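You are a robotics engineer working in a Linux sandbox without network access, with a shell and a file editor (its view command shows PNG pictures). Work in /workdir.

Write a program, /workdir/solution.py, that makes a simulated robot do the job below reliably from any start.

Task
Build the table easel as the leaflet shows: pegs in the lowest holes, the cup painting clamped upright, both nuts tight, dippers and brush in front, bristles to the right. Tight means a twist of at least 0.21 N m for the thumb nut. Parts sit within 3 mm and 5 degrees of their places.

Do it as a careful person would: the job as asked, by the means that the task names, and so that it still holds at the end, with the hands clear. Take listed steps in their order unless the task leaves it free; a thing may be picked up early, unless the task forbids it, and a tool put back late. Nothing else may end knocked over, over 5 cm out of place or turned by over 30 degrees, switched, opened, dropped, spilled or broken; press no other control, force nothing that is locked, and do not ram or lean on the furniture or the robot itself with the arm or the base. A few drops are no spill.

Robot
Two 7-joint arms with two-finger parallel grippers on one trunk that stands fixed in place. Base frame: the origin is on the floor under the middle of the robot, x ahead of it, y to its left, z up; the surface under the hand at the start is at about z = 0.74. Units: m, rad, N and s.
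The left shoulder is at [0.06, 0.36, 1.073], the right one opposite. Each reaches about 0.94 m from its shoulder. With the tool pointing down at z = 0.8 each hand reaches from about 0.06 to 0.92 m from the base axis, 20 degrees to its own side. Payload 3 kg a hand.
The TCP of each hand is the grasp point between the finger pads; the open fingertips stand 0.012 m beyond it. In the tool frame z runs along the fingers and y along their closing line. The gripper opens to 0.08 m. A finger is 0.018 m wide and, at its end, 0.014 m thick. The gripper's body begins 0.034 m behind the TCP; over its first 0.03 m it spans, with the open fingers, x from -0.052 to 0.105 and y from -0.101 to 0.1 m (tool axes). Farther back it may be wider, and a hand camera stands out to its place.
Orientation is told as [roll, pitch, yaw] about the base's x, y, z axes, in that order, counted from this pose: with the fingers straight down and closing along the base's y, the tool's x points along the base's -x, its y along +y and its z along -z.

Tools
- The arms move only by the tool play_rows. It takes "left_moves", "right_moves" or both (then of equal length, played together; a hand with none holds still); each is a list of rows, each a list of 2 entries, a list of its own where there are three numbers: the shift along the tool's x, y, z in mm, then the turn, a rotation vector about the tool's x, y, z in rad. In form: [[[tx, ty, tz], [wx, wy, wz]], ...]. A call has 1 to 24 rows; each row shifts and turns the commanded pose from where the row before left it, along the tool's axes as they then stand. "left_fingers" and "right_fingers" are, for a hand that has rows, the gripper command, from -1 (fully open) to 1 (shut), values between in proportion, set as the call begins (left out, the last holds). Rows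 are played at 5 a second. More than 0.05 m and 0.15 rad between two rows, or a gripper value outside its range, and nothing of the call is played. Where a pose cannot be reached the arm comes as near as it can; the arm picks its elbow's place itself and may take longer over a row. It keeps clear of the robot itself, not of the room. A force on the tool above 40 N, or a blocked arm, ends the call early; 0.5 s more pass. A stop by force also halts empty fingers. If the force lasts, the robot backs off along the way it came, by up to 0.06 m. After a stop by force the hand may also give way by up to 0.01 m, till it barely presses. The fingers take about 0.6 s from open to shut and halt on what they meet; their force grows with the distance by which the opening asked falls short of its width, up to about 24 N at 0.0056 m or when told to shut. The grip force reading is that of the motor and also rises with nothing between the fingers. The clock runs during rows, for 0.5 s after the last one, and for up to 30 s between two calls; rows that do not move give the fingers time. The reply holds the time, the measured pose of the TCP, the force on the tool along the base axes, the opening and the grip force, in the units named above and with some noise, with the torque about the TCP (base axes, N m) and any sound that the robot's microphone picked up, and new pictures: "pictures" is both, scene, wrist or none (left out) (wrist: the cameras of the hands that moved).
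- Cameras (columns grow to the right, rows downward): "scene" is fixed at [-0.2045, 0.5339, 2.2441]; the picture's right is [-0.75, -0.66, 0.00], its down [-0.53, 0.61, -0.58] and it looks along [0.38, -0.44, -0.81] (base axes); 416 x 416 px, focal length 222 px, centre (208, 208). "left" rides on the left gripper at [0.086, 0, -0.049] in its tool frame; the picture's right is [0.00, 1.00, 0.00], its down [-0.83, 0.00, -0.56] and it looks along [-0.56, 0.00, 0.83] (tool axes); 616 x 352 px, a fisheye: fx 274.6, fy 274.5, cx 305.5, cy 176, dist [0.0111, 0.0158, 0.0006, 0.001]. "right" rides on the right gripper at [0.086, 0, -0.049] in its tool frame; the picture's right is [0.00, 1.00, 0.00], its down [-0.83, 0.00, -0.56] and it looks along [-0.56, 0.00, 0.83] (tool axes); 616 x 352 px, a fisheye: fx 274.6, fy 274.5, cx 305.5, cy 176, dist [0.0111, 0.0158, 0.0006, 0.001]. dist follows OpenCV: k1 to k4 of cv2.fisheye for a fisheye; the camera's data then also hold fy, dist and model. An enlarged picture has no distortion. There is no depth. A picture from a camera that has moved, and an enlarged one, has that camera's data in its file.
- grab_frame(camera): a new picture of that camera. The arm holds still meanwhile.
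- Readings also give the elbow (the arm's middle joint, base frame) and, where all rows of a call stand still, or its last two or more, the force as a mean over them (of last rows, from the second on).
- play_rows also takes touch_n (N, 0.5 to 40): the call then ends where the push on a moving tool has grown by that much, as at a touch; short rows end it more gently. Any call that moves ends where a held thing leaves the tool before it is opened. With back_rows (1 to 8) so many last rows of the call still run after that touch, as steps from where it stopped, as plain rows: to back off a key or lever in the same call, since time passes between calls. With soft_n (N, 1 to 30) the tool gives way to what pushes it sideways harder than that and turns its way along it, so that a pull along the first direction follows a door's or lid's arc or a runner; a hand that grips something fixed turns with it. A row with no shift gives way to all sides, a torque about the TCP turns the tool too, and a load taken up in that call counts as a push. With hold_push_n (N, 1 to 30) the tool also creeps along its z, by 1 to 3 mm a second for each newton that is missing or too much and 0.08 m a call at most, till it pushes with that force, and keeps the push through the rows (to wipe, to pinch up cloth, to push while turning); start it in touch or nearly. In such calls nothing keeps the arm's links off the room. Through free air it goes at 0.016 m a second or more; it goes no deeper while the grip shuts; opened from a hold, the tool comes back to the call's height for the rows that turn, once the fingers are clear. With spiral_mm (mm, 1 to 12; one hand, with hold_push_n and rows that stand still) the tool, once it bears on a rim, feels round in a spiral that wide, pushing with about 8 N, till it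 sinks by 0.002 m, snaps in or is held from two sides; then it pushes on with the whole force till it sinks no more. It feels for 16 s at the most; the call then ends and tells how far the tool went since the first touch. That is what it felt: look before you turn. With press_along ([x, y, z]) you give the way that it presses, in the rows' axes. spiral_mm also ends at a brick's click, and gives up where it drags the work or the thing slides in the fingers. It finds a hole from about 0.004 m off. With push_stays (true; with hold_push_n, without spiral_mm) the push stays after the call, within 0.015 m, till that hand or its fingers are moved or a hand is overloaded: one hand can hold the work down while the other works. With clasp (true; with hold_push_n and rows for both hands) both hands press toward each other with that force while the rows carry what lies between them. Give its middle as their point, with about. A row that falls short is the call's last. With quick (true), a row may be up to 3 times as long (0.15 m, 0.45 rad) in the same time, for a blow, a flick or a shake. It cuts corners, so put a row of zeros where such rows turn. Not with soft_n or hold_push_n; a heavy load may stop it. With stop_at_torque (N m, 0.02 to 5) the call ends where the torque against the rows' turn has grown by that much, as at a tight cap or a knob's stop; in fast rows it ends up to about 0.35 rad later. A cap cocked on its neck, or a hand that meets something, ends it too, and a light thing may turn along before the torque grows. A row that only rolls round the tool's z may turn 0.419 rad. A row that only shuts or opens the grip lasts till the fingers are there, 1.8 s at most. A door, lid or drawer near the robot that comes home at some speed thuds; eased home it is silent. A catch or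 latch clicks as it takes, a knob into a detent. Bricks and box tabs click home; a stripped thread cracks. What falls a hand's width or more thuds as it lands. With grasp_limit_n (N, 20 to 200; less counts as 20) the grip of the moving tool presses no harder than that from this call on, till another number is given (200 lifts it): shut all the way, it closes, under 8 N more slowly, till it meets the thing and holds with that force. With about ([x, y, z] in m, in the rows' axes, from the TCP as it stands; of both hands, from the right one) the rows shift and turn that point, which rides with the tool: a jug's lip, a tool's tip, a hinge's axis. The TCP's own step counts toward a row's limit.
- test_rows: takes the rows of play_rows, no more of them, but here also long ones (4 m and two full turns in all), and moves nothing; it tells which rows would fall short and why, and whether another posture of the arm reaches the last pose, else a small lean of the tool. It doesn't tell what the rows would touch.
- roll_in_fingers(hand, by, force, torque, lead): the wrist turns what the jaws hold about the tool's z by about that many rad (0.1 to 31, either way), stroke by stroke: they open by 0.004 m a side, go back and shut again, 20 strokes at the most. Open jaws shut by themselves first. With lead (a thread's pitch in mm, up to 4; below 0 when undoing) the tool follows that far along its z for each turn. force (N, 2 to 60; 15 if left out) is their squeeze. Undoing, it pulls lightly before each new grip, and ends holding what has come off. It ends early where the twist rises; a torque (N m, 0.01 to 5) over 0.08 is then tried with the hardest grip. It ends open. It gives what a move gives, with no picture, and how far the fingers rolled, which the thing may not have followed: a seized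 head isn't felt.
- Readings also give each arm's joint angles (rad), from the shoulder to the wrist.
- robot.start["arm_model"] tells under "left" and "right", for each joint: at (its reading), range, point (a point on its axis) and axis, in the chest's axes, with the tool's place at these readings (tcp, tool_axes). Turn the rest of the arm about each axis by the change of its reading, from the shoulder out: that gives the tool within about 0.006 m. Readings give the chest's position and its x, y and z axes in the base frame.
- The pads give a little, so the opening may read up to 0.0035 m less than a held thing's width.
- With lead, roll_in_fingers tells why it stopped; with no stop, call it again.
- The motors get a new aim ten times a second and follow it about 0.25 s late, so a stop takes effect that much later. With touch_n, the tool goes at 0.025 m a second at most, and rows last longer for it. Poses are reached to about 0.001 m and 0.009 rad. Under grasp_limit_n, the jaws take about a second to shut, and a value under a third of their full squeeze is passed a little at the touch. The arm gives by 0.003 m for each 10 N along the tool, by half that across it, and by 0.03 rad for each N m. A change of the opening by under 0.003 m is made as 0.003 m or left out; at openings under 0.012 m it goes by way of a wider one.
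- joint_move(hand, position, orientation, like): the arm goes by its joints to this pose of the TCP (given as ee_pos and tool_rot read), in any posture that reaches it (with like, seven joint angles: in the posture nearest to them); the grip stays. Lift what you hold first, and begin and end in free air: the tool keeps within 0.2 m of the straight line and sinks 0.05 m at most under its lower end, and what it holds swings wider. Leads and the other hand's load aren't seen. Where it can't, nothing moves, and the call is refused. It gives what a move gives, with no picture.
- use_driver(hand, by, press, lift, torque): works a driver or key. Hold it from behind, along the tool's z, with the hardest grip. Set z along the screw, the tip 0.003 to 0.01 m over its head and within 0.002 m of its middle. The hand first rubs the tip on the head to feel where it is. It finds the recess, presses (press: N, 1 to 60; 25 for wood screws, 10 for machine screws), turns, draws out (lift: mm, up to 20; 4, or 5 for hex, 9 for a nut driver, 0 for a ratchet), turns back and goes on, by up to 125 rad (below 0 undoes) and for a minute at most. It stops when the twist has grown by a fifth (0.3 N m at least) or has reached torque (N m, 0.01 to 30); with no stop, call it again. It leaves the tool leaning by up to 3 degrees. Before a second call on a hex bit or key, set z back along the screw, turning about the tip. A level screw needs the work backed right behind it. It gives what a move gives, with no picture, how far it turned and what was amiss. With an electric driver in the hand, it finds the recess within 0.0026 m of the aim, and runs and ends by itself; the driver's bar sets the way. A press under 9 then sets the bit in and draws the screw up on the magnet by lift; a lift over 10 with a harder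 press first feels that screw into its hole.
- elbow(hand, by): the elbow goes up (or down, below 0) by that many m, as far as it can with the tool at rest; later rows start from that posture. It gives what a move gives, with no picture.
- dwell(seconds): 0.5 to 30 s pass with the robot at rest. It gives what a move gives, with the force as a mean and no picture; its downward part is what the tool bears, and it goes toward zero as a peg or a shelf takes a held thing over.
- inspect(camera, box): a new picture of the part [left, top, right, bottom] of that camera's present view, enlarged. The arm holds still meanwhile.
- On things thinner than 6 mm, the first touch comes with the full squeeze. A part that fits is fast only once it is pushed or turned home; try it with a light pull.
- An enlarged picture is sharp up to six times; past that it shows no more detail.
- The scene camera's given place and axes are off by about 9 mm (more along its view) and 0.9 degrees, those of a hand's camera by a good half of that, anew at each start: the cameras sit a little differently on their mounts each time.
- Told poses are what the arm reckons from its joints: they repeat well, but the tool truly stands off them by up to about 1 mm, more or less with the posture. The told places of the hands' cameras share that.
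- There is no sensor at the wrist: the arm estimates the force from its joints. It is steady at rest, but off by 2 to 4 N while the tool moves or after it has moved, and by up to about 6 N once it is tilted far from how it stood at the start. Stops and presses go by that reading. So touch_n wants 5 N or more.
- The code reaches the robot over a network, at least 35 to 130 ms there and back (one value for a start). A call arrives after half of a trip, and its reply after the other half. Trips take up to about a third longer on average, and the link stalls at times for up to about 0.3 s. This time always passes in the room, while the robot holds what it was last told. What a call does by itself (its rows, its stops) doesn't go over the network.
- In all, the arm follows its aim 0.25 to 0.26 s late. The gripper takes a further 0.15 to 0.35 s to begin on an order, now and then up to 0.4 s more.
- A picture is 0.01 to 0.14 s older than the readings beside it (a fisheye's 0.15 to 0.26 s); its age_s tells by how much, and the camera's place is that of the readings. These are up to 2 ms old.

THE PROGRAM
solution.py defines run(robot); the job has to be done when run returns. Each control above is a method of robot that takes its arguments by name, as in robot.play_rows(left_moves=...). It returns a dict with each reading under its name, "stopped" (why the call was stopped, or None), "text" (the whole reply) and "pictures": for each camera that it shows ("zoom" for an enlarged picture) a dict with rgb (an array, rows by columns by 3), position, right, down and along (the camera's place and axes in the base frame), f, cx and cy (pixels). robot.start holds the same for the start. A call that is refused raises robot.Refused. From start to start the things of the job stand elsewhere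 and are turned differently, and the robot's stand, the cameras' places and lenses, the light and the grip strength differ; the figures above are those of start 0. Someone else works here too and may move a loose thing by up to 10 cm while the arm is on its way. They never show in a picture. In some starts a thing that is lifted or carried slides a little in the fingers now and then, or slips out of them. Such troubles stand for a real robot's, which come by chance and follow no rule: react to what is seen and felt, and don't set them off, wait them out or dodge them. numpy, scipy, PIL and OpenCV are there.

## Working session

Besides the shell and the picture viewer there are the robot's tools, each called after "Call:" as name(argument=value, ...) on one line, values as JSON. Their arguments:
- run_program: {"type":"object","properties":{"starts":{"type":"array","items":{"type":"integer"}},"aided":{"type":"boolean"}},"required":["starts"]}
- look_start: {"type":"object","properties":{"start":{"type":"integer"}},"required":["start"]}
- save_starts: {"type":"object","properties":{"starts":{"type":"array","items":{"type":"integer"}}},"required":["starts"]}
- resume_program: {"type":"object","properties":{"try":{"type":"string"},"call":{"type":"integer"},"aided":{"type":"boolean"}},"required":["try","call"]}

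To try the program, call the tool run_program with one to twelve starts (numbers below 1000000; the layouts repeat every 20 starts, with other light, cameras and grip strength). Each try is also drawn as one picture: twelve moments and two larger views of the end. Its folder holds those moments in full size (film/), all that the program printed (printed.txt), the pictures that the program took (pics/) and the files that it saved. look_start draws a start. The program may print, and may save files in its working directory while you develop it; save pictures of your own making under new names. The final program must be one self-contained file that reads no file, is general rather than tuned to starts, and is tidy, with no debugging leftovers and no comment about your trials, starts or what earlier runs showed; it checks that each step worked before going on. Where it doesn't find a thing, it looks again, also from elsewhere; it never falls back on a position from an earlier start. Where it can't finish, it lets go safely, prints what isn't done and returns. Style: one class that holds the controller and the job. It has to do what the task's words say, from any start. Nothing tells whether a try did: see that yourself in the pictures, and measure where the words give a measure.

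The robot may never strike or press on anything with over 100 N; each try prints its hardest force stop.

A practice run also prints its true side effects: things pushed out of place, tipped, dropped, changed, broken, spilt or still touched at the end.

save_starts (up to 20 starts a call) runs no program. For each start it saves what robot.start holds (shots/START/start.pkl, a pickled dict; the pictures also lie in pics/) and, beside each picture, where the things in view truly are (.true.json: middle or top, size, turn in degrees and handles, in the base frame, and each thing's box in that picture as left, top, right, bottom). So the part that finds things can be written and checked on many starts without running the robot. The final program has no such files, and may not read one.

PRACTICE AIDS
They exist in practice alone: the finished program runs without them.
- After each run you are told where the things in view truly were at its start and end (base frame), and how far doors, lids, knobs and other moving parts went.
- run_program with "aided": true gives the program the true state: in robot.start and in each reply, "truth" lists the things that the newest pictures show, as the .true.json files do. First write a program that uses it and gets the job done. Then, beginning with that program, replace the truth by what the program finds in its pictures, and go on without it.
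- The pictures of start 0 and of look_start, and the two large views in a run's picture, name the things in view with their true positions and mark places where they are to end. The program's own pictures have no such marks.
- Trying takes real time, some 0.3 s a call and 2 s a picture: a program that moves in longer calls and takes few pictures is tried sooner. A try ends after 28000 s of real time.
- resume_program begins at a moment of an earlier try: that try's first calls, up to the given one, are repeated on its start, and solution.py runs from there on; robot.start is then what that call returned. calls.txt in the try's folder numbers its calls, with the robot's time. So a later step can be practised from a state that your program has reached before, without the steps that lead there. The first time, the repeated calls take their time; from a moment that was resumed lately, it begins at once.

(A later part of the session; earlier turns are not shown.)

```bash
cd /workdir; cat src/60_plan.py src/62_handle.py
```

```text
    # ------------------------------------------------------------ choosing a grip

    def effort(self, hand, runs, opening, fixed):
        """The cost of each run of tool poses: infinite where it is out of reach or has no room."""
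        arm, length = self.arms[hand], runs.shape[1]
        worst = strain(arm, runs.reshape(-1, 4, 4)).reshape(-1, length).max(1)
        cost, reached = np.full(len(runs), np.inf), worst <= 1
        if reached.any():
            tools = runs[reached].reshape(-1, 4, 4)
            room = np.minimum(clearance(arm_solids(arm, tools), fixed, 14),
                              5 * clearance(solids(tools, finger_blocks(opening)), fixed, 3)).reshape(-1, length).min(1)
            cost[reached] = np.where(room > 2, 6 * worst[reached] ** 2 + (14 - room) ** 2 / 12, np.inf)
        return cost + np.abs(twist(arm, runs[:, 0]) + arm.middle) / 200

    def fetching(self, hand, tools, way_out, grip, fixed):
        """The cost of coming to each of the tool poses along the fingers, and of leaving it by a shift."""
        runs = np.stack([tools, tools @ shift(z=-25), tools @ shift(z=-HOVER), moved(tools, way_out)], -3)
        return self.effort(hand, runs.reshape(-1, 4, 4, 4), grip.opening, fixed).reshape(tools.shape[:-2])

    def taking(self, hand, name, grip, fixed):
        """The cost of taking a part with a grip, the tool's pose for it, and the like turn of the part that it holds."""
        sort = self.parts[name].kind
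        askew = np.array([shift(z=grip.depth) @ spin(X, lean) @ shift(z=-grip.depth) for lean in sort.leans])
        tools = ((self.place(name) @ sort.alike @ grip.pose)[:, None] @ askew).reshape(-1, 4, 4)
        cost = self.fetching(hand, tools, self.way_out(name), grip, fixed) + np.tile(np.abs(sort.leans) / 2, len(sort.alike))
        for missed in self.missed:
            cost += 10 * (np.linalg.norm((tools - missed)[:, :3, 3], axis=1) < 8)
        return cost.min(), tools[np.argmin(cost)], sort.alike[np.argmin(cost) // len(askew)]

    def giving(self, hand, name, grip, target, fixed):
        """The cost of setting a part at a target with a grip, and which of its like turns is best for that."""
        alike, goal = self.parts[name].kind.alike, self.seat(target) @ target.short
        tools, away = goal @ alike @ grip.pose, goal[:3, :3] @ (target.entry + 25 * unit(target.entry))
        runs = np.stack([moved(tools, share * away) for share in (0, 0.25, 0.5, 1)], 1)
        cost = self.effort(hand, runs, grip.opening, fixed)
        return cost.min(), alike[np.argmin(cost)]

    def way_out(self, name):
        """The shift that frees a part from its seat or its holder, or lifts it."""
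        part, place = self.parts[name], self.place(name)
        if part.base in self.parts:
            return place[:3, :3] @ (part.short[:3, 3] + part.entry + 10 * unit(part.entry))
        if part.holder is not None and np.linalg.norm((place - self.tray @ part.holder)[:3, 3]) < 8:
            return place[:3, :3] @ part.kind.draw
        return 30 * Z

    def plan(self, name, target, without=()):
        """The best hand and grip to take a part from where it is to a target, or None."""
        fixed = {hand: self.surroundings(hand, [name, *without]) for hand in HANDS}
        best = Record(cost=np.inf)
        for hand, grip in itertools.product(HANDS, sorted(self.parts[name].kind.grips, key=lambda grip: grip.cost)):
            if grip.cost < best.cost:
                cost, tool, like = self.taking(hand, name, grip, fixed[hand])
                if grip.cost + cost < best.cost:
                    more, turn = self.giving(hand, name, grip, target, fixed[hand])
                    if grip.cost + cost + more < best.cost:
                        best = Record(cost=grip.cost + cost + more, name=name, target=target, hand=hand, grip=grip,
                                      tool=tool, like=like, turn=turn, attempts=0, stops=0)
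        return best if best.cost < np.inf else None

    def seat(self, target):
        """Where a part belongs, from where the parts that are to carry it now are."""
        if len(target.on) < 2:
            return self.base_pose(target.on[0] if target.on else None) @ target.seat
        feet, tops = (np.array([carry(self.place(post), height * Z) for post in target.on]) for height in (0, 215))
        up = unit(tops.mean(0) - feet.mean(0))
        return frames([feet.mean(0)], [unit(np.cross(tops[1] - tops[0], up))], [up])[0] @ target.seat

    @contextlib.contextmanager
    def supposing(self):
        """Places that are set within it are forgotten afterwards."""
        kept = [(part, part.pose, part.base) for part in self.parts.values()]
        yield
        for part, pose, base in kept:
            part.pose, part.base = pose, base

    def movable_after(self, name):
        """The parts of later steps that can be set aside."""
        names = list(self.parts)
        return [other for other in names[names.index(name) + 1:] if self.parts[other].holder is None]

    def rehearse(self):
        """The cost of the rest of the job."""
        total = 0.0
        with self.supposing():
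            for name, part in self.parts.items():
                if part.stage != 'done':
                    plan = self.plan(name, part)
                    if not plan:
                        total, plan = total + 25, self.plan(name, part, self.movable_after(name))
                    total += plan.cost if plan else 25 if part.holder is None else 200
                    self.set_place(name, self.seat(part), None)
        return total

    def room_at(self, name, places):
        """How far a part would be from the holders and the other parts at each of the places on the mat."""
        others = [*self.bodies([name])[:-1], (self.tray, TRAY.blocks[1:])]
        return clearance(solids(np.array(places), self.parts[name].kind.model.blocks),
                         np.vstack([solids(*body)[0] for body in others]), 25)

    def choose_site(self):
        """Chooses the free place on the mat where the arms can build the easel most easily."""
        sites = [self.tray @ shift(-215, y) @ spin(Z, yaw) for y in range(270, 390, 20) for yaw in (0, 15, 30)]
        costs = []
        for site, gap in zip(sites, self.room_at('foot', sites)):
            self.parts['foot'].seat = site
            costs.append(self.rehearse() + (25 - gap) / 3 if gap > 5 else np.inf)
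        if min(costs) == np.inf:
            raise RuntimeError('there is no room to build the easel')
        self.parts['foot'].seat = sites[np.argmin(costs)]

    def free_spots(self, name, rests):
        """Targets on the mat or beside it where a part can be laid down in one of the rests, the nearest first."""
        sort, foot, chosen = self.parts[name].kind, self.parts['foot'], []
        for rest in rests:
            spots = []
            for ground, yaw in itertools.product(GROUNDS, range(0, 360 // likes_of(sort, rest), 30)):
                points = carry(spin(Z, yaw) @ rest, corners(sort.model.bounds))
                low, high = ground[0] - points.min(0), ground[1] - points.max(0)
                spots += [self.tray @ shift(x, y, ground[0, 2]) @ spin(Z, yaw) @ rest
                          for x in np.arange(low[0], high[0], 30) for y in np.arange(low[1], high[1], 30)]
            with self.supposing():
                if foot.stage != 'done':
                    self.set_place('foot', foot.seat, None)
                room = self.room_at(name, spots)
            spots = [spot for spot, gap in zip(spots, np.minimum(room, self.room_at(name, spots))) if gap > 20]
            chosen += spots[::len(spots) // 200 + 1]
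        chosen.sort(key=lambda spot: np.linalg.norm((spot - self.place(name))[:3, 3]))
        return [target((), spot, 10 * spot[2, :3], slack=15) for spot in chosen]

    def set_aside(self, name, possible, without):
        """The best plan to lay a part on a free spot, the way it lies now, so that something becomes possible, or None."""
        plans = []
        for spot in self.free_spots(name, [rest_of(self.parts[name].kind, self.place(name))]):
            with self.supposing():
                self.set_place(name, spot.seat, None)
                helps = len(plans) < 8 and possible(without)
            plan = helps and self.plan(name, spot)
            if plan:
                with self.supposing():
                    self.set_place(name, spot.seat, None)
                    plans.append((plan.cost + self.rehearse(), plan))
        return min(plans, key=lambda item: item[0])[1] if plans else None

    def make_room(self, name, possible):
        """A plan to set aside one of the fewest parts of later steps without which something is possible, or None."""
        movable = self.movable_after(name)
        for count in range(1, len(movable) + 1) if possible(movable) else ():
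            groups = [set(group) for group in itertools.combinations(movable, count) if possible(group)]
            plans = (self.set_aside(other, possible, group - {other}) for group in groups for other in sorted(group))
            if groups:
                return next(filter(None, plans), None)
        return None

    def relay(self, name):
        """The first plan of the cheapest chain that takes a part to its seat by way of free spots, or None.
        At each spot the part is laid down, perhaps turned over, and taken with another grip or by the other hand."""
        part, spots = self.parts[name], self.free_spots(name, self.parts[name].kind.rests)
        places = np.array([self.place(name), *(spot.seat for spot in spots)])[:, None] @ part.kind.alike
        fixed = {hand: self.surroundings(hand, [name]) for hand in HANDS}
        holds = list(itertools.product(HANDS, part.kind.grips))
        table = np.array([np.hstack([self.fetching(hand, some @ grip.pose, 35 * Z, grip, fixed[hand]).min(1)
                                     for some in np.array_split(places, 1 + places.size // 30000)]) + grip.cost / 2
                          for hand, grip in holds])
        from_hold = np.array([self.giving(hand, name, grip, part, fixed[hand])[0] + grip.cost / 2 for hand, grip in holds])
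        for _ in range(4):
            from_place = (table + from_hold[:, None]).min(0) + 20
            from_hold = np.minimum(from_hold, (table + from_place).min(1))
        costs = ((table[:, :1] + table).min(0) + from_place)[1:] + np.arange(len(spots)) / 50
        plans = (self.plan(name, spots[best]) for best in np.argsort(costs)[:10] if costs[best] < np.inf)
        return next(filter(None, plans), None)

    def detour(self, name):
        """A plan to lay the part, or one that is in its way, elsewhere so that it can be put in its seat afterwards."""
        part = self.parts[name]

        def brought(without):
            return self.plan(name, part, without)

        def taken(without):
            fixed = {hand: self.surroundings(hand, [name, *without]) for hand in HANDS}
            return any(self.taking(hand, name, grip, fixed[hand])[0] < np.inf for hand in HANDS for grip in part.kind.grips)

        plan = self.make_room(name, brought) or (self.relay(name) if taken(()) else self.make_room(name, taken))
        if not plan:
            part.lost = True
            raise RuntimeError(f'no hand can bring the {name} to its seat')
        return plan

    # ------------------------------------------------------------ taking and setting down

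    def take(self, plan):
        name, hand, grip = plan.name, plan.hand, plan.grip
        part, way_out = self.parts[name], self.way_out(name)
        self.set_place(name, self.place(name) @ plan.like, part.base)
        on_part = inverse(self.place(name)) @ plan.tool
        self.travel(hand, plan.tool @ shift(z=-HOVER))
        resting = spread((2.5, 2.5, 0.7), (1, 1, 1.5), frame(turn=self.place(name)[:3, :3].T))
        part.lost = True
        if not self.observe([name], resting, self.snap(hand, self.extent(name, 12)))[0]:
            raise RuntimeError(f'the {name} is not where it was')
        tool = self.place(name) @ on_part
        for opening in (grip.opening, grip.width + 4):
            self.move(hand, [tool @ shift(z=-30)], 15, **self.fingers(hand, opening))
            self.play(hand, [(tool @ shift(z=grip.sink), 4)] * 2, touch_n=7)
            if (inverse(tool) @ self.tool(hand))[2, 3] > -2.5:
                break
        else:
            self.missed.append(tool)
            self.move(hand, [tool @ shift(z=-HOVER)], 15)
            raise RuntimeError(f'the fingers met something beside the {name}')
        self.set_fingers(hand, 0)
        if not -4.5 < self.opening(hand) - grip.width < 7:
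            self.set_fingers(hand, grip.opening)
            self.move(hand, [tool @ shift(z=-HOVER)], 15)
            raise RuntimeError(f'the {name} is not between the fingers')
        off = as_six(inverse(self.tool(hand)) @ self.place(name) @ grip.pose)
        place = self.place(name)
        part.taken_from = part if part.base else target((), place, place[:3, :3].T @ way_out, slack=12)
        self.arms[hand].held, part.plan, part.stage, part.lost = name, plan, 'held', False
        part.base, part.pose = hand, nudge(off * (1, 0, 1, 0, 1, 0)) @ inverse(grip.pose)
        self.move(hand, [moved(tool, way_out)], 4)

    def check_grip(self, hand):
        """Raises if the part that a hand should hold is gone."""
        name = self.arms[hand].held
        if self.opening(hand) < 0.6 * self.parts[name].plan.grip.width - 1:
            self.abandon(name)
            raise RuntimeError(f'the {name} slipped out of the fingers')

    def abandon(self, name):
        """Opens the fingers where they are, so that they drag nothing along; the part has to be found again."""
        part, hand = self.parts[name], self.parts[name].plan.hand
        self.let_go(name, self.place(name), None, 'loose')
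        part.lost, self.arms[hand].aim = True, self.told(hand)
        self.set_fingers(hand, part.plan.grip.opening)

    def let_go(self, name, place, base, stage):
        part = self.parts[name]
        self.arms[part.plan.hand].held, part.stage = None, stage
        self.set_place(name, place, base)

    def gap_doubt(self, names, doubt, points):
        """The doubt (3 x 3) about where points of the first part are, counted from the nearest of the others."""
        places, total = [self.place(name) for name in names], 0
        for point in points:
            link = np.zeros((3, len(names), 6))
            others = sorted(range(1, len(names)), key=lambda i: np.linalg.norm(places[i][:3, 3] - point))
            for i, sign in zip([0, *others], (1, -1)):
                link[:, i] = sign * adjoint(moved(places[i], -point))[:3]
            total = total + link.reshape(3, -1) @ doubt @ link.reshape(3, -1).T
        return total / len(points)

    def sight(self, plan, goal):
        """Looks at a held part and at what is to carry it in the same pictures, till it is sure how they lie."""
        name, on = plan.name, plan.target.on
        part, names = self.parts[name], [name, *on]
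        doubt = block_diag(spread((2, 0.7, 2), (0.2, 2, 0.4), inverse(part.pose)) * plan.attempts ** 2,
                           *(spread((1.5, 1.5, 0.5), (0.1, 0.1, 0.5) if other == 'foot' else (0.6, 0.6, 0.15)) for other in on))
        joints, way = carry(self.place(name), part.kind.joints), unit(goal[:3, :3] @ part.entry)
        points, views, seen = np.vstack([joints, carry(goal, part.kind.joints)]), [], set()
        if self.sees(plan.hand, points):
            seen, doubt = self.observe(names, doubt, self.snap(plan.hand, around(points, 30)))
        for _ in range(4):
            gap = self.gap_doubt(names, doubt, joints)
            if len(seen) == len(names) and np.trace(gap) - 0.8 * way @ gap @ way < (0.5 + 0.15 * len(views)) ** 2:
                return
            views.append(self.look(points, (170, 240, 320, 400), (15, 30, 45, 60), names, 45, gap, views))
            more, doubt = self.observe(names, doubt, views[-1])
            seen |= more
        if len(seen) < len(names):
            self.parts['foot'].lost = not seen.issuperset(on)
            raise RuntimeError(f'the {min(set(names) - seen)} is not where it should be')

    def goal(self, plan, height=0.0):
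        """Where a held part is to be when it is so far before the place where it is let go."""
        return self.seat(plan.target) @ plan.target.short @ frame(height * unit(plan.target.entry)) @ plan.turn

    def way_to(self, plan, height):
        return carry(self.goal(plan, height) - self.place(plan.name), self.parts[plan.name].kind.joints.mean(0))

    def height(self, plan):
        way = self.way_to(plan, 0)
        return way @ (way - self.way_to(plan, 1))

    def line_up(self, plan):
        """Brings a held part to just before what is to carry it."""
        part, hand, length = self.parts[plan.name], plan.hand, np.linalg.norm(plan.target.entry)
        self.travel(hand, self.goal(plan, length + 25) @ inverse(part.pose))
        self.move(hand, [self.goal(plan, length + 10) @ inverse(part.pose)], 5)
        if plan.target.on:
            self.sight(plan, self.goal(plan, length))
        self.move(hand, [self.goal(plan, length + 8) @ inverse(part.pose)], 3)

    def enter(self, plan):
        """Feels the way in; where the part meets a rim, it tries again a little to the side. Tells whether it got in."""
        name, hand, target = plan.name, plan.hand, plan.target
        length, held = np.linalg.norm(target.entry), self.parts[name].pose
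        inside = max(length - 5, 0) if target.press else 0
        across = self.goal(plan)[:3, :3] @ np.array([np.roll(unit(target.entry), k) for k in (1, 2)]).T
        for aside in PECKS:
            self.set_place(name, moved(self.tool(hand) @ held, across @ aside), hand)
            self.slide(hand, [(self.way_to(plan, length + 4), 2)] * 2)
            if not self.slide(hand, [(self.way_to(plan, inside), 1)], touch_n=6) or self.height(plan) < target.slack:
                return True
        self.parts[name].pose = held
        return False

    def put(self, plan):
        name, hand, target = plan.name, plan.hand, plan.target
        length, way_to = np.linalg.norm(target.entry), functools.partial(self.way_to, plan)
        plan.attempts += 1
        self.line_up(plan)
        free = self.force(hand)
        if self.enter(plan) and target.press:
            near = min(self.height(plan), 3)
            self.slide(hand, [(way_to(near), 4.5), (way_to(-2 - 0.5 * target.press), 1)], touch_n=target.press)
        left = self.height(plan)
        if left > target.slack:
            self.slide(hand, [(way_to(length + 10), 4)])
            raise RuntimeError(f'the {name} stopped {left:.0f} mm short')
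        self.ease(hand, unit(way_to(1) - way_to(0)), free)
        clear = way_to(length + 25)
        stage = 'set' if target is self.parts[name] else 'loose'
        if target.on:
            self.let_go(name, self.place(name) @ inverse(plan.turn), 'foot', stage)
        else:
            self.let_go(name, target.seat, None, stage)
        self.set_fingers(hand, plan.grip.opening)
        self.slide(hand, [(clear, 10)])
        self.arms[hand].aim = self.told(hand)

    def put_back(self, plan):
        """Sets a held part down where it was taken."""
        plan.target, plan.turn = self.parts[plan.name].taken_from, np.eye(4)
        self.put(plan)

    def ease(self, hand, back, free):
        """Backs off till the force on the tool is about what it was in free air."""
        for _ in range(3):
            push = (self.force(hand) - free) @ back
            if push < 4:
                return
            self.slide(hand, [(0.3 * push * back, 2)] * 2)

    def push(self, name, spot, pitches):
        """Pushes a part along the x axis of spot with the tips of the shut fingers, till they are at that spot."""
        tools = np.array([spot @ spin(Z, yaw) @ spin(Y, -pitch) @ DOWN @ shift(7.5, 0, -10.5)
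                          for yaw in (0, 10, -10) for pitch in pitches])
        runs = np.stack([moved(tools, -back * spot[:3, 0]) for back in (0, 20)], 1)
        costs = {hand: self.effort(hand, runs, 0, self.surroundings(hand, [name])) + np.arange(len(tools)) / 3
                 + np.linalg.norm((self.tool(hand) - spot)[:3, 3]) / 60 for hand in HANDS}
        hand = min(HANDS, key=lambda hand: costs[hand].min())
        if costs[hand].min() == np.inf:
            raise RuntimeError(f'there is no room to push the {name}')
        end, before = runs[np.argmin(costs[hand])]
        self.travel(hand, before @ shift(z=-45))
        self.set_fingers(hand, 0)
        self.move(hand, [before], 10)
        self.slide(hand, [((end - self.tool(hand))[:3, 3], 1.5)] * 2, touch_n=12)
        self.move(hand, [before, before @ shift(z=-45)], 10)

    def review(self, name, doubt):
        """Looks at a part that has been let go, and at what carries it."""
        part, names, views = self.parts[name], [name, *self.parts[name].on], []
        edges = part.kind.model.edges
        points = carry(self.place(name), edges[::len(edges) // 30, 0])
        doubt = block_diag(doubt, *[spread(1, (0.4, 0.8, 0.2))] * len(part.on))
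        for _ in range(3):
            views.append(self.look(points, (260, 340), (15, 30, 45), [name], 35, self.gap_doubt(names, doubt, points), views))
            if name in self.observe(names, doubt, views[-1])[0]:
                return
        part.lost = self.parts['foot'].lost = True
        raise RuntimeError(f'the {name} is not where it was put')

    def offset(self, name):
        """How far a part is from its seat."""
        part = self.parts[name]
        return np.linalg.norm(carry(self.place(name) - self.seat(part), part.kind.joints.mean(0)))
```

```bash
cd /workdir; cat src/64_steps.py src/30_vision.py src/31_search.py; cat dev/tail.py; cat dev/x.py; cat dev/d1.py
```

```text
    # ------------------------------------------------------------ the steps of the leaflet

    def straighten(self, name):
        """The painting leans forward in its groove; under the clamp it stays as it is pushed."""
        for further in np.arange(4) * 1.2:
            self.review(name, spread((1, 1, 0.7), (0.3, 2.5, 0.3)))
            lean = np.degrees(as_six(inverse(self.place('foot')) @ self.place(name))[4])
            if lean > -2:
                return
            upright = self.place(name) @ spin(Y, -1.2 - lean)
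            self.push(name, upright @ shift(further - 2, 0, 95), (42, 46, 38, 50))
            self.set_place(name, upright, 'foot')
        raise RuntimeError(f'the {name} does not stay upright')

    def roll(self, name, squeeze, most):
        """Runs a nut down its stud, by about so many rad in all, and tells whether it got tight.
        The hand sinks and strays a little as it rolls, so it is set right between the calls.
        Where the pads slip before the higher torque, the lower one will do: it is still above what counts as tight."""
        part = self.parts[name]
        grip = part.kind.grips[0]
        choices = {hand: self.giving(hand, name, grip, part, self.surroundings(hand, [name])) for hand in HANDS}
        hand = min(HANDS, key=lambda hand: choices[hand][0])
        self.travel(hand, self.seat(part) @ part.short @ choices[hand][1] @ grip.pose @ shift(z=-35))
        if not self.observe([name], spread((1.5, 1.5, 0.3), 0.5), self.snap(hand, self.extent(name, 12)))[0]:
            self.review(name, spread((2, 2, 3), 1))
        axis = self.place(name)[:3, 3] * (1, 1, 0) + self.seat(part)[2, 3] * Z
        while True:
            over = axis + (25 - min(part.rolled / (2 * np.pi), 6)) * Z
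            self.move(hand, [frame(over) @ spin(Z, heading(self.tool(hand))) @ DOWN], 5, **self.fingers(hand, grip.opening))
            reply = self.call('roll_in_fingers', hand=hand, by=17, force=squeeze, lead=1,
                              torque=float(np.interp(part.rolled, (35, 52), NUT_TORQUES)))
            part.rolled, self.arms[hand].aim = part.rolled + reply['fingers rolled'], self.told(hand)
            if reply['stopped'] or part.rolled > most:
                break
        self.move(hand, [moved(self.tool(hand), 35 * Z)], 10)
        return 'torque asked' in (reply['stopped'] or '')

    def tighten(self, name):
        """This takes a hard squeeze, which jolts the easel; so it waits till both washers are under their nuts."""
        self.install(name)
        if not self.roll(name, 40, 85):
            raise RuntimeError(f'the {name} does not get tight')

    def finish(self, name):
        """Does what is left to do once a part has been let go at its seat, and checks that it sits there."""
        part = self.parts[name]
        if part.kind.model is PEG:
            self.push(name, self.seat(part) @ shift(PEG.bounds[0, 0] + 0.5), (35, 30, 40))
        if part.kind.model is NUT:
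            self.roll(name, 15, 30)
        if part.on:
            self.set_place(name, self.seat(part), 'foot')
        if part.kind.model is CLAMP:
            self.straighten('painting')
        self.review(name, spread(2, (1, 2, 1)) if part.on else spread((2, 2, 0.5), (0.1, 0.1, 1)))
        if part.on and self.offset(name) > 3:
            if part.doubted and part.kind.model is not PEG and part.kind.model is not NUT:
                part.stage = 'loose'
            part.doubted = not part.doubted
            raise RuntimeError(f'the {name} seems to sit {self.offset(name):.0f} mm off')
        part.stage = 'done'

    def install(self, name):
        """Takes a part on from whatever stage it has reached."""
        part = self.parts[name]
        while part.stage != 'done' or part.lost:
            lost = [other for other in self.parts if self.parts[other].lost]
            held = [self.parts[arm.held].plan for arm in self.arms.values() if arm.held]
            if lost:
                self.seek(lost[0])
            elif held and held[0].attempts < 3:
                self.put(held[0])
            elif held:
                self.put_back(held[0])
            elif part.stage == 'loose':
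                self.take(self.plan(name, part) or self.detour(name))
            else:
                self.finish(name)

    def reinstall(self, name):
        """Looks once more at a part that is only laid on, and puts it back if it has come off."""
        if self.parts[name].stage == 'done':
            self.parts[name].stage = 'set'
        self.install(name)

    def steps(self):
        """The job in its order: what each step is for, its method and the part that it is about."""
        for name in self.parts:
            if name == NUTS[-1]:
                yield 'the check of the left washer', self.reinstall, 'left washer'
            yield f'the {name}', self.install, name
            if name == NUTS[-1]:
                yield from ((f'the tightening of the {nut}', self.tighten, nut) for nut in NUTS)
        yield 'the check of the painting', self.straighten, 'painting'

    def persist(self, step, *arguments):
        """Tries a step several times, avoiding the viewpoints and grips that have failed."""
        self.shunned, self.missed = [], []
        for tries_left in reversed(range(TRIES)):
            try:
                return step(*arguments)
            except RuntimeError as trouble:
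                if not tries_left:
                    raise
                print(f'Trying again: {trouble}.')
                self.shunned += [] if self.last_eye is None else [self.last_eye]

    def withdraw(self):
        """Sets down what is still held and takes the hands away from the work."""
        for arm in self.arms.values():
            if arm.held:
                self.put_back(self.parts[arm.held].plan)
        for hand, arm in self.arms.items():
            self.travel(hand, arm.park)

    def run(self):
        to_do = list(self.steps())
        try:
            self.survey()
            self.choose_site()
            while to_do:
                self.persist(*to_do[0][1:])
                del to_do[0]
            print('The easel is built.')
        except RuntimeError as trouble:
            print(f'Giving up: {trouble}. Not done: {", ".join(item[0] for item in to_do)}.')
        with contextlib.suppress(RuntimeError):
            self.persist(self.withdraw)
# ---------------------------------------------------------------- pictures

def project(view, points):
    """Pixels of points given in the camera's axes."""
    if view.dist is None:
        flat = points[..., :2] / np.maximum(points[..., 2:], 1e-3)
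    else:
        radius = np.linalg.norm(points[..., :2], axis=-1, keepdims=True) + 1e-9
        off_axis = np.arctan2(radius, points[..., 2:])
        flat = points[..., :2] / radius * off_axis * np.polyval([*view.dist[::-1], 1], off_axis ** 2)
    return flat * view.f + view.centre


def in_picture(view, pixels, border=3):
    return ((pixels > border) & (pixels < np.array(view.image.shape[1::-1]) - 1 - border)).all(-1)


def coarser(view, point, most=2.5):
    """The view with no more than so many pixels to a millimetre at the point: knurls and threads then blur into lines."""
    scale = most * np.linalg.norm(point - view.camera[:3, 3]) / view.f
    if scale < 1:
        view.image = cv2.resize(view.image, None, fx=scale, fy=scale, interpolation=cv2.INTER_AREA)
        view.f, view.centre = view.f * scale, (view.centre + 0.5) * scale - 0.5
    return view


def sample(image, pixels):
    pixels = pixels.astype(np.float32)
    return cv2.remap(image, pixels[..., 0], pixels[..., 1], cv2.INTER_LINEAR, borderMode=cv2.BORDER_REPLICATE)


def outline(model, pose, view, cover):
    """The model's edges in a view: pixels, normals, how far a change of pose moves each, and their points.
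    cover: (pose, blocks) of what may stand in front."""
    eye = view.camera[:3, 3]
    points, tangents = seen_edges(model, carry(inverse(pose), eye))
    to_camera = inverse(view.camera) @ pose
    free = in_picture(view, project(view, carry(to_camera, points))) & (carry(to_camera, points)[:, 2] > 10)
    for place, blocks in [view.hand, *cover]:
        free &= ~hidden(carry(inverse(place) @ pose, points), carry(inverse(place), eye), blocks)
    points, tangents = points[free], tangents[free]
    pixels = project(view, carry(to_camera, points))

    def flow(motion):
        return (project(view, carry(to_camera, points + 1e-3 * motion)) - pixels) / 1e-3

    normals = unit(flow(tangents))[:, ::-1] * (1, -1)
    motions = [X, Y, Z] + [np.cross(axis, points) for axis in (X, Y, Z)]
    return pixels, normals, np.stack([(flow(motion) * normals).sum(1) for motion in motions], 1), points


def edge_profile(view, pixels, normals, reach):
    """Edge strength (0 to 1) at the crests along each normal, in half pixels from -reach to reach,
    and the exact offset of each crest."""
    steps = np.arange(-2 * reach - 2, 2 * reach + 3) / 2
    across = pixels[:, None] + normals[:, None] * steps[:, None]
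    colour = np.mean([sample(view.image, across + k * (normals[:, None, ::-1] * (1, -1))) for k in (-2, -1, 0, 1, 2)], 0)
    slope = np.linalg.norm(colour[:, 2:] - colour[:, :-2], axis=2)
    before, here, after = slope[:, :-2], slope[:, 1:-1], slope[:, 2:]
    crest = (here >= before) & (here > after) & (here > 0.45 * maximum_filter1d(here, 11, axis=1))
    offset = steps[2:-2] + 0.25 * (before - after) / np.minimum(before - 2 * here + after, -1e-6)
    return np.where(crest, here ** 2 / (here ** 2 + view.grain ** 2), 0), offset


def widened(strength, offset, width):
    """For each place along the normals: the support of the best crest nearby, and where that lies."""
    count = strength.shape[1]
    support, target = np.zeros_like(strength), np.zeros_like(strength)
    for k in range(-min(int(5 * width), count - 1), min(int(5 * width), count - 1) + 1):
        to, source = slice(max(0, -k), count - max(0, k)), slice(max(0, k), count - max(0, -k))
        value = strength[:, source] * np.exp(-0.5 * (k / 2 / width) ** 2)
        better = value > support[:, to]
        support[:, to][better], target[:, to][better] = value[better], offset[:, source][better]
    return support, target


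def fit(model, guess, views, doubt, cover=(), search=True):
    """Lay the model on the edges in the views. guess and doubt (see spread) are the prior.
    Gives the pose, the share of its edges that were found, a score that asks for edges in every direction,
    their points, and what they tell about the change from the guess (as information and evidence)."""
    rng = np.random.default_rng(0)
    state, prior, root = np.zeros(6), np.linalg.inv(doubt), np.linalg.cholesky(doubt)
    for stage in range(0 if search else 2, 5):
        pose = guess @ nudge(state)
        screens = [(pose @ inverse(guess) @ place, blocks) for place, blocks in cover]
        parts = [(view, *outline(model, pose, view, screens)) for view in views]
        parts = [part for part in parts if len(part[1])]
        if sum(len(part[1]) for part in parts) < 12:
            return Record(pose=guess, share=0.0, score=0.0, points=[])
        if stage < 2:
            thin = max(1, sum(len(part[1]) for part in parts) // 300)
            parts = [(view, *(column[::thin] for column in rest)) for view, *rest in parts]
        gain = np.vstack([part[3] for part in parts])
        scatter = np.percentile(np.linalg.norm(gain @ root, axis=1), 80)
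        reach = int(np.clip((2.5, 0.8, 0, 0, 0)[stage] * scatter, 5, 90))
        strength, offset = map(np.vstack, zip(*(edge_profile(*part[:3], reach) for part in parts)))
        rows = np.arange(len(gain))

        def look_up(tables, changes):
            place = np.rint(2 * (changes @ gain.T + reach)).astype(int)
            inside = (place >= 0) & (place <= 4 * reach)
            return [table[rows, np.clip(place, 0, 4 * reach)] * inside for table in tables]

        def merit(support, changes):
            return look_up([support], changes)[0].mean(1) - 0.004 * ((state + changes) @ prior * (state + changes)).sum(1)

        changes, widths = np.zeros((1, 6)), [1.5, 1.0] if stage == 2 else [0.8]
        if stage < 2:
            widths = np.geomspace(max(1.5, reach / 10), 1.0, 4)
            changes = np.vstack([changes, rng.normal(size=(4000, 6)) @ root.T * (1.1, 0.35)[stage]])
        for width, keep in zip(widths, (150, 60, 20, 8)):
            support, target = widened(strength, offset, width)
            changes = changes[np.argsort(-merit(support, changes))[:keep]]
            for _ in range(3):
                weight, aim = look_up([support, target], changes)
                weight = weight / width ** 2
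                information = np.einsum('hn,ni,nj->hij', weight, gain, gain, optimize=True) + prior
                changes = np.linalg.solve(information, ((weight * aim) @ gain - prior @ state)[..., None])[..., 0]
        best = np.argmax(merit(support, changes))
        state = state + changes[best]
    found = look_up([support], changes)[0][best]
    normals = np.vstack([part[2] for part in parts])
    least = eigh((normals.T * found) @ normals + np.eye(2), normals.T @ normals + 2 * np.eye(2), eigvals_only=True)[0]
    return Record(pose=guess @ nudge(state), share=found.mean(), score=(found.mean() + least) / 2,
                  points=np.vstack([part[4] for part in parts]),
                  information=information[best] - prior, evidence=information[best] @ state)


def left_after(doubt, eyes, point):
    """What is left of the doubt (3 x 3) about a point once it has been seen from one of the eyes."""
    rays = (point - eyes)[..., None]
    square = (rays ** 2).sum(-2, keepdims=True)
    across = np.eye(3) - rays * rays.swapaxes(-1, -2) / square
    return np.linalg.inv(np.linalg.inv(doubt) + (1000 ** 2 * across + 70 ** 2 * np.eye(3)) / square)


def edge_maps(view, low, size, cell, height, slack):
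    """Seen from above on a level at that height: where edges of each of 8 directions run."""
    grid = np.stack(np.broadcast_arrays(*np.meshgrid(*(low[i] + cell * np.arange(size[i]) for i in (0, 1)),
                                                     indexing='ij'), height), -1)
    pixels = project(view, carry(inverse(view.camera), grid))
    plan = cv2.GaussianBlur(sample(view.image, pixels), (0, 0), 0.7)
    dx, dy = np.gradient(plan, axis=(0, 1))
    cosine, sine = (dx * dx - dy * dy).sum(2), 2 * (dx * dy).sum(2)
    power = np.hypot(cosine, sine) + (0.6 * view.grain) ** 2
    seen, maps = in_picture(view, pixels), []
    for twice in np.arange(8) * np.pi / 4:
        match = np.clip(-(cosine * np.cos(twice) + sine * np.sin(twice)) / power, 0, 1) ** 3
        match = cv2.dilate(match.astype(np.float32), np.ones((slack, slack)))
        maps.append(np.where(seen, match - 0.5 * cv2.blur(match, (15, 15)), 0.15).astype(np.float32))
    return maps


def search(model, rest, yaws, view, centre, reach, count=6):
    """Likely poses of a model that lies as `rest`, turned by one of the yaws, within reach (x, y) of centre."""
    radius = np.linalg.norm(carry(rest, corners(model.bounds))[:, :2], axis=1).max()
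    cell = 2.0 if radius > 60 else 0.8
    rim, span = int(radius / cell) + 2, (np.broadcast_to(reach, 2) / cell).astype(int) * 2
    low, maps = centre[:2] - (span / 2 + rim) * cell, {}
    best, best_yaw = np.zeros(span // 2, np.float32), np.zeros(span // 2)
    for yaw in yaws:
        pose = spin(Z, yaw) @ rest
        points, tangents = seen_edges(model, carry(inverse(moved(pose, centre * (1, 1, 0))), view.camera[:3, 3]))
        points, tangents = carry(pose, points), tangents @ pose[:3, :3].T
        level = np.flatnonzero(np.abs(tangents[:, 2]) < 0.5)
        along = np.abs(tangents[level] @ pose[:3, 1]) > 0.7
        level = np.hstack([group[::len(group) // 80 + 1] for group in (level[along], level[~along])])
        total = np.zeros_like(best)
        for (x, y, z), tangent in zip(points[level], tangents[level]):
            layer = round(z / (2 * cell)) * 2 * cell
            if layer not in maps:
                maps[layer] = edge_maps(view, low, span + 2 * rim, cell, layer, 3)
            i, j = rim + round(x / cell), rim + round(y / cell)
            direction = round(np.arctan2(tangent[1], tangent[0]) * 8 / np.pi) % 8
            total += maps[layer][direction][i:i + span[0]:2, j:j + span[1]:2]
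        total /= max(len(level), 1)
        best_yaw[total > best] = yaw
        best = np.maximum(best, total)
    peaks = np.argwhere(best == cv2.dilate(best, np.ones((5, 5))))
    peaks = peaks[np.argsort(-best[tuple(peaks.T)])[:count]]
    return [shift(*(low + (rim + 2 * peak) * cell)) @ spin(Z, best_yaw[tuple(peak)]) @ rest for peak in peaks]


# ======================================================== development only
import time, pickle, os, glob, traceback
np.set_printoptions(precision=2, suppress=True, linewidth=200)
DEV = Record(calls=0, n=0, t0=time.time(), quiet=False)
def show(T): return f"{T[:3,3]} {Rotation.from_matrix(T[:3,:3]).as_euler('xyz',degrees=True)}"
_print = print
def log(*a):
    with open('log.txt', 'a') as f: _print(f'[{DEV.calls}]', *a, file=f)
def say(*a): log(*a); _print(f'[{DEV.calls}]', *a)
class Proxy:
    def __init__(s, robot): s.r = robot; s.start = robot.start; s.Refused = robot.Refused
    def __getattr__(s, k):
        def f(**kw):
            r = getattr(s.r, k)(**kw); DEV.calls += 1
            for l in r['text'].split('\n'):
                if l and not l.startswith(('left_','right_','time_s','chest','left joints','right joints','taken','every row')) and 'times; it has' not in l: log('   >>', k, l[:300])
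            if r.get('stopped'): log('   STOP', r['stopped'][:200])
            return r
        return f
_snap = EaselBuilder.snap
def snap(self, hand, points=None):
    v = _snap(self, hand, points); v.n = DEV.n; DEV.n += 1
    d = dict(vars(v)); d['image'] = (v.image * 255).round().astype(np.uint8); d['fits'] = []; d['call'] = DEV.calls
    v.dump = d; pickle.dump(d, open(f'v{v.n:03d}.pkl', 'wb'))
    return v
EaselBuilder.snap = snap
_fit = fit
def fit(model, guess, views, doubt, cover=(), search=True):
    r = _fit(model, guess, views, doubt, cover, search)
    name = [k for k, m in globals().items() if m is model][0]
    for v in views:
        if hasattr(v, 'dump'):
            v.dump['fits'].append(dict(name=name, guess=guess, pose=r.pose, score=r.score, share=r.share, doubt=doubt, cover=list(cover), count=len(r.points)))
            pickle.dump(v.dump, open(f'v{v.n:03d}.pkl', 'wb'))
            if not DEV.quiet: log(f'   fit v{v.n} {name} share {r.share:.2f} score {r.score:.2f} n {len(r.points)} change', as_six(inverse(guess) @ r.pose) * [1, 1, 1, 57.3, 57.3, 57.3])
    return r
def wrap(name, before=None, after=None):
    f = getattr(EaselBuilder, name, None)
    if f is None: return
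    def g(self, *a, **k):
        if before: before(self, *a, **k)
        r = f(self, *a, **k)
        if after: after(self, r, *a, **k)
        return r
    setattr(EaselBuilder, name, g)
def save(self, tag):
    d = {k: v for k, v in vars(self).items() if k != 'robot'}
    pickle.dump((d, DEV.calls, DEV.n), open(f'state_{DEV.calls:04d}.pkl', 'wb'))
    log(f'=== STATE {tag} robot time {self.readings["time_s"]} real {time.time() - DEV.t0:.0f}')
def restore(robot, runid, call):
    self = EaselBuilder.__new__(EaselBuilder)
    d, DEV.calls, DEV.n = pickle.load(open(glob.glob(f'/workdir/runs/{runid}*/state_{call:04d}.pkl')[0], 'rb'))
    vars(self).update(d); self.robot = Proxy(robot); self.readings.update(robot.start)
    site = self.parts['foot'].seat
    for item in LEAFLET: vars(self.parts[item.name]).update(vars(item))
    self.parts['foot'].seat = site
    for a in self.arms.values(): a.park = frame(a.shoulder * (1, 1.12, 1) + (350, 0, 50)) @ DOWN
    return self
def quiet(v): DEV.quiet = v
wrap('detect', lambda s, *a, **k: quiet(True), lambda s, r, *a, **k: (quiet(False), log('   detect', np.array([f.score for f in r[:6]]))))
wrap('calibrate', None, lambda s, r, h: log('calib', h, as_six(s.arms[h].lens_error) * [1, 1, 1, 1e3, 1e3, 1e3], 'tilt', as_six(frame(turn=s.arms[h].tilt))[3:] * 1000, 'foot', show(s.place('foot'))))
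wrap('find_loose', None, lambda s, r, n, *a, **k: log('found', n, show(s.place(n)) if r else 'NOT'))
wrap('find_tray', None, lambda s, r, *a: log('tray', r and show(s.tray)))
wrap('observe', None, lambda s, r, n, d, v: [log('   obs', k, show(s.place(k))) for k in n])
wrap('gap_doubt', None, lambda s, r, n, d, p: log('   gap', np.sqrt(np.diag(r)), 'off', as_six(inverse(s.seat(s.parts[n[0]])) @ s.place(n[0]))[:3]) if len(n) > 1 else 0)
def ori(p,yaw=0,pitch=0,roll=0): return frame(p)@spin(Z,yaw)@spin(X,roll)@spin(Y,-pitch)@DOWN
_play = EaselBuilder.play
def play(self, hand, legs, **o):
    r = _play(self, hand, legs, **o)
    if legs[-1][1] < 16:
        d = as_six(inverse(legs[-1][0]) @ self.tool(hand))
        log(f'   play {hand} {o} to', legs[-1][0][:3, 3], 'err', (self.tool(hand) - legs[-1][0])[:3, 3], d[3:] * 1000, 'F', np.array(self.readings[hand + '_contact_force']), f'w {self.opening(hand):.1f}')
    return r
EaselBuilder.play = play
wrap('set_fingers', None, lambda s, r, h, o: log('   fingers', h, o, s.opening(h), s.readings[h + '_grasp_force'], 'F', np.array(s.readings[h + '_contact_force'])))
wrap('take', lambda s, p: log('TAKE', p.name, p.hand, f'{p.cost:.1f}', show(p.tool @ DOWN), 'opening', p.grip.opening))
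wrap('put', lambda s, p: log('PUT', p.name))
wrap('choose_site', None, lambda s, r: (log('site', show(inverse(s.tray) @ s.parts['foot'].seat), show(s.parts['foot'].seat)), save(s, 'survey')))
wrap('install', None, lambda s, r, n, *a, **k: (log('  off seat', as_six(inverse(s.seat(s.parts[n])) @ s.place(n)) * [1, 1, 1, 57.3, 57.3, 57.3]) if s.parts[n].on else 0, save(s, n)))
def swivel(b, hand):
    arm = b.arms[hand]; t = b.told(hand); st = posture(arm, t[None, :3, 3], t[None, :3, 2])
    e = np.array(b.readings[hand + '_elbow']) * 1000
    return f"{hand} tcp {t[:3,3].round()} tw {twist(arm, t[None])[0]:.0f} lean {st.lean[0]:.2f} elbow {e.round()} side {(e - arm.shoulder) @ st.side[0]:.0f} q {np.array(b.readings[hand + '_joint angles'])} t {b.readings['time_s']}"
wrap('follow', None, lambda s, r, h, p, j: log('   went', [tuple(x) for x in p[1:-1, :3, 3].round().astype(int).tolist()], swivel(s, h), 'dq', np.abs(np.array(s.readings[h + '_joint angles']) - j[-1]).max().round(2)))
def steps(robot, runid, call, names, prep=None):
    if runid: b = restore(robot, runid, call)
    else:
        b = EaselBuilder(Proxy(robot)); b.survey(); b.choose_site()
    if prep: prep(b)
    try:
        for n in names: b.persist(b.install, n)
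    except Exception:
        log(traceback.format_exc()[-900:]); save(b, 'crash')
    return b
_slide = EaselBuilder.slide
def slide(self, hand, legs, **o):
    p = self.tool(hand)[:3, 3].copy(); EaselBuilder.play = _play
    try: r = _slide(self, hand, legs, **o)
    finally: EaselBuilder.play = play
    log(f'   slide {hand} {o} by', legs[-1][0], 'left', p + legs[-1][0] - self.tool(hand)[:3, 3], 'F', np.array(self.readings[hand + '_contact_force']), f'w {self.opening(hand):.1f}')
    return r
EaselBuilder.slide = slide

def sight_before(s, p, g): DEV.held = s.parts[p.name].pose.copy()
def sight_after(s, r, p, g):
    d = as_six(frame(p.grip.pose[:3, 3] * 0) @ s.parts[p.name].pose @ inverse(DEV.held)) * [1, 1, 1, 57.3, 57.3, 57.3]
    log('   INHAND', p.name, d)
wrap('sight', sight_before, sight_after)
wrap('seek', lambda s, n: log('SEEK', n, show(s.place(n))), lambda s, r, n: log('   sought', n, s.parts[n].stage, show(s.place(n))))
def print(*a, **k):
    if a and isinstance(a[0], str) and a[0].startswith(('Trying again', 'Giving up')):
        say('!!!', *a)
        import sys
        fr = sys._getframe(1)
        if 'self' in fr.f_locals: save(fr.f_locals['self'], 'trouble')
    else: say(*a)
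def whole(robot): EaselBuilder(Proxy(robot)).run()
def onward(robot, runid, call, prep=None):
    b = restore(robot, runid, call); b.survey = b.choose_site = lambda: None
    if prep: prep(b)
    global save
    _save = save
    def save(self, tag):
        k = {n: vars(self).pop(n) for n in ('survey', 'choose_site')}; _save(self, tag); vars(self).update(k)
    b.run()
def run(robot): whole(robot)
def run(robot):
    rng = np.random.default_rng(int(np.asarray(robot.start['pictures']['left']['rgb'], np.int64).sum()))
    side = lambda: ('right ', 'left ')[rng.integers(2)]
    drops = {side() + ('upright', 'peg')[rng.integers(2)], side() + 'washer', 'left nut', side() + 'dipper', 'brush'}
    say('drops', drops)
    b = EaselBuilder(Proxy(robot)); _follow = EaselBuilder.follow
    def follow(self, hand, poses, joints):
        arm = self.arms[hand]
        if arm.held not in drops: return _follow(self, hand, poses, joints)
        drops.remove(arm.held)
        lengths = np.r_[0, np.cumsum(np.linalg.norm(np.diff(poses[:, :3, 3], axis=0), axis=1))]
        at = rng.uniform(0.03, 0.8) * lengths[-1]; k = int(np.searchsorted(lengths, at)); u = (at - lengths[k - 1]) / (lengths[k] - lengths[k - 1])
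        q = joints[k - 1] + u * (joints[k] - joints[k - 1])
        if k == 1:
            p = poses[0] + u * (poses[1] - poses[0]); self.move(hand, [p], 30)
        else:
            p = forward(arm, q[None])[0][0]
            _follow(self, hand, np.array([*poses[:k], p, p]), np.array([*joints[:k], q, q]))
        say('DROP', arm.held, show(self.place(arm.held)), 'tray', show(inverse(self.tray) @ self.place(arm.held)))
        self.set_fingers(hand, self.opening(hand) + 10); self.call('dwell', seconds=1.5); self.set_fingers(hand, 0)
        say('did not fall'); raise RuntimeError('test')
    EaselBuilder.follow = follow
    _finish = EaselBuilder.finish
    def finish(self, name):
        if name == 'left nut': self.parts[name].stage = 'done'
        else: _finish(self, name)
    EaselBuilder.finish = finish
    global TRIES; TRIES = 5
    b.survey(); b.choose_site()
    for name, part in b.parts.items():
        try: b.persist(b.install, name)
        except RuntimeError as e:
            say('FAILED', name, e); save(b, 'failed')
            if not name.endswith(('washer', 'nut', 'dipper', 'brush')): break
            try: b.persist(b.withdraw)
            except RuntimeError: break
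            part.lost, part.stage = False, 'done'
            if name.endswith('washer'): b.parts[name.replace('washer', 'nut')].stage = 'done'
    say('END')
```

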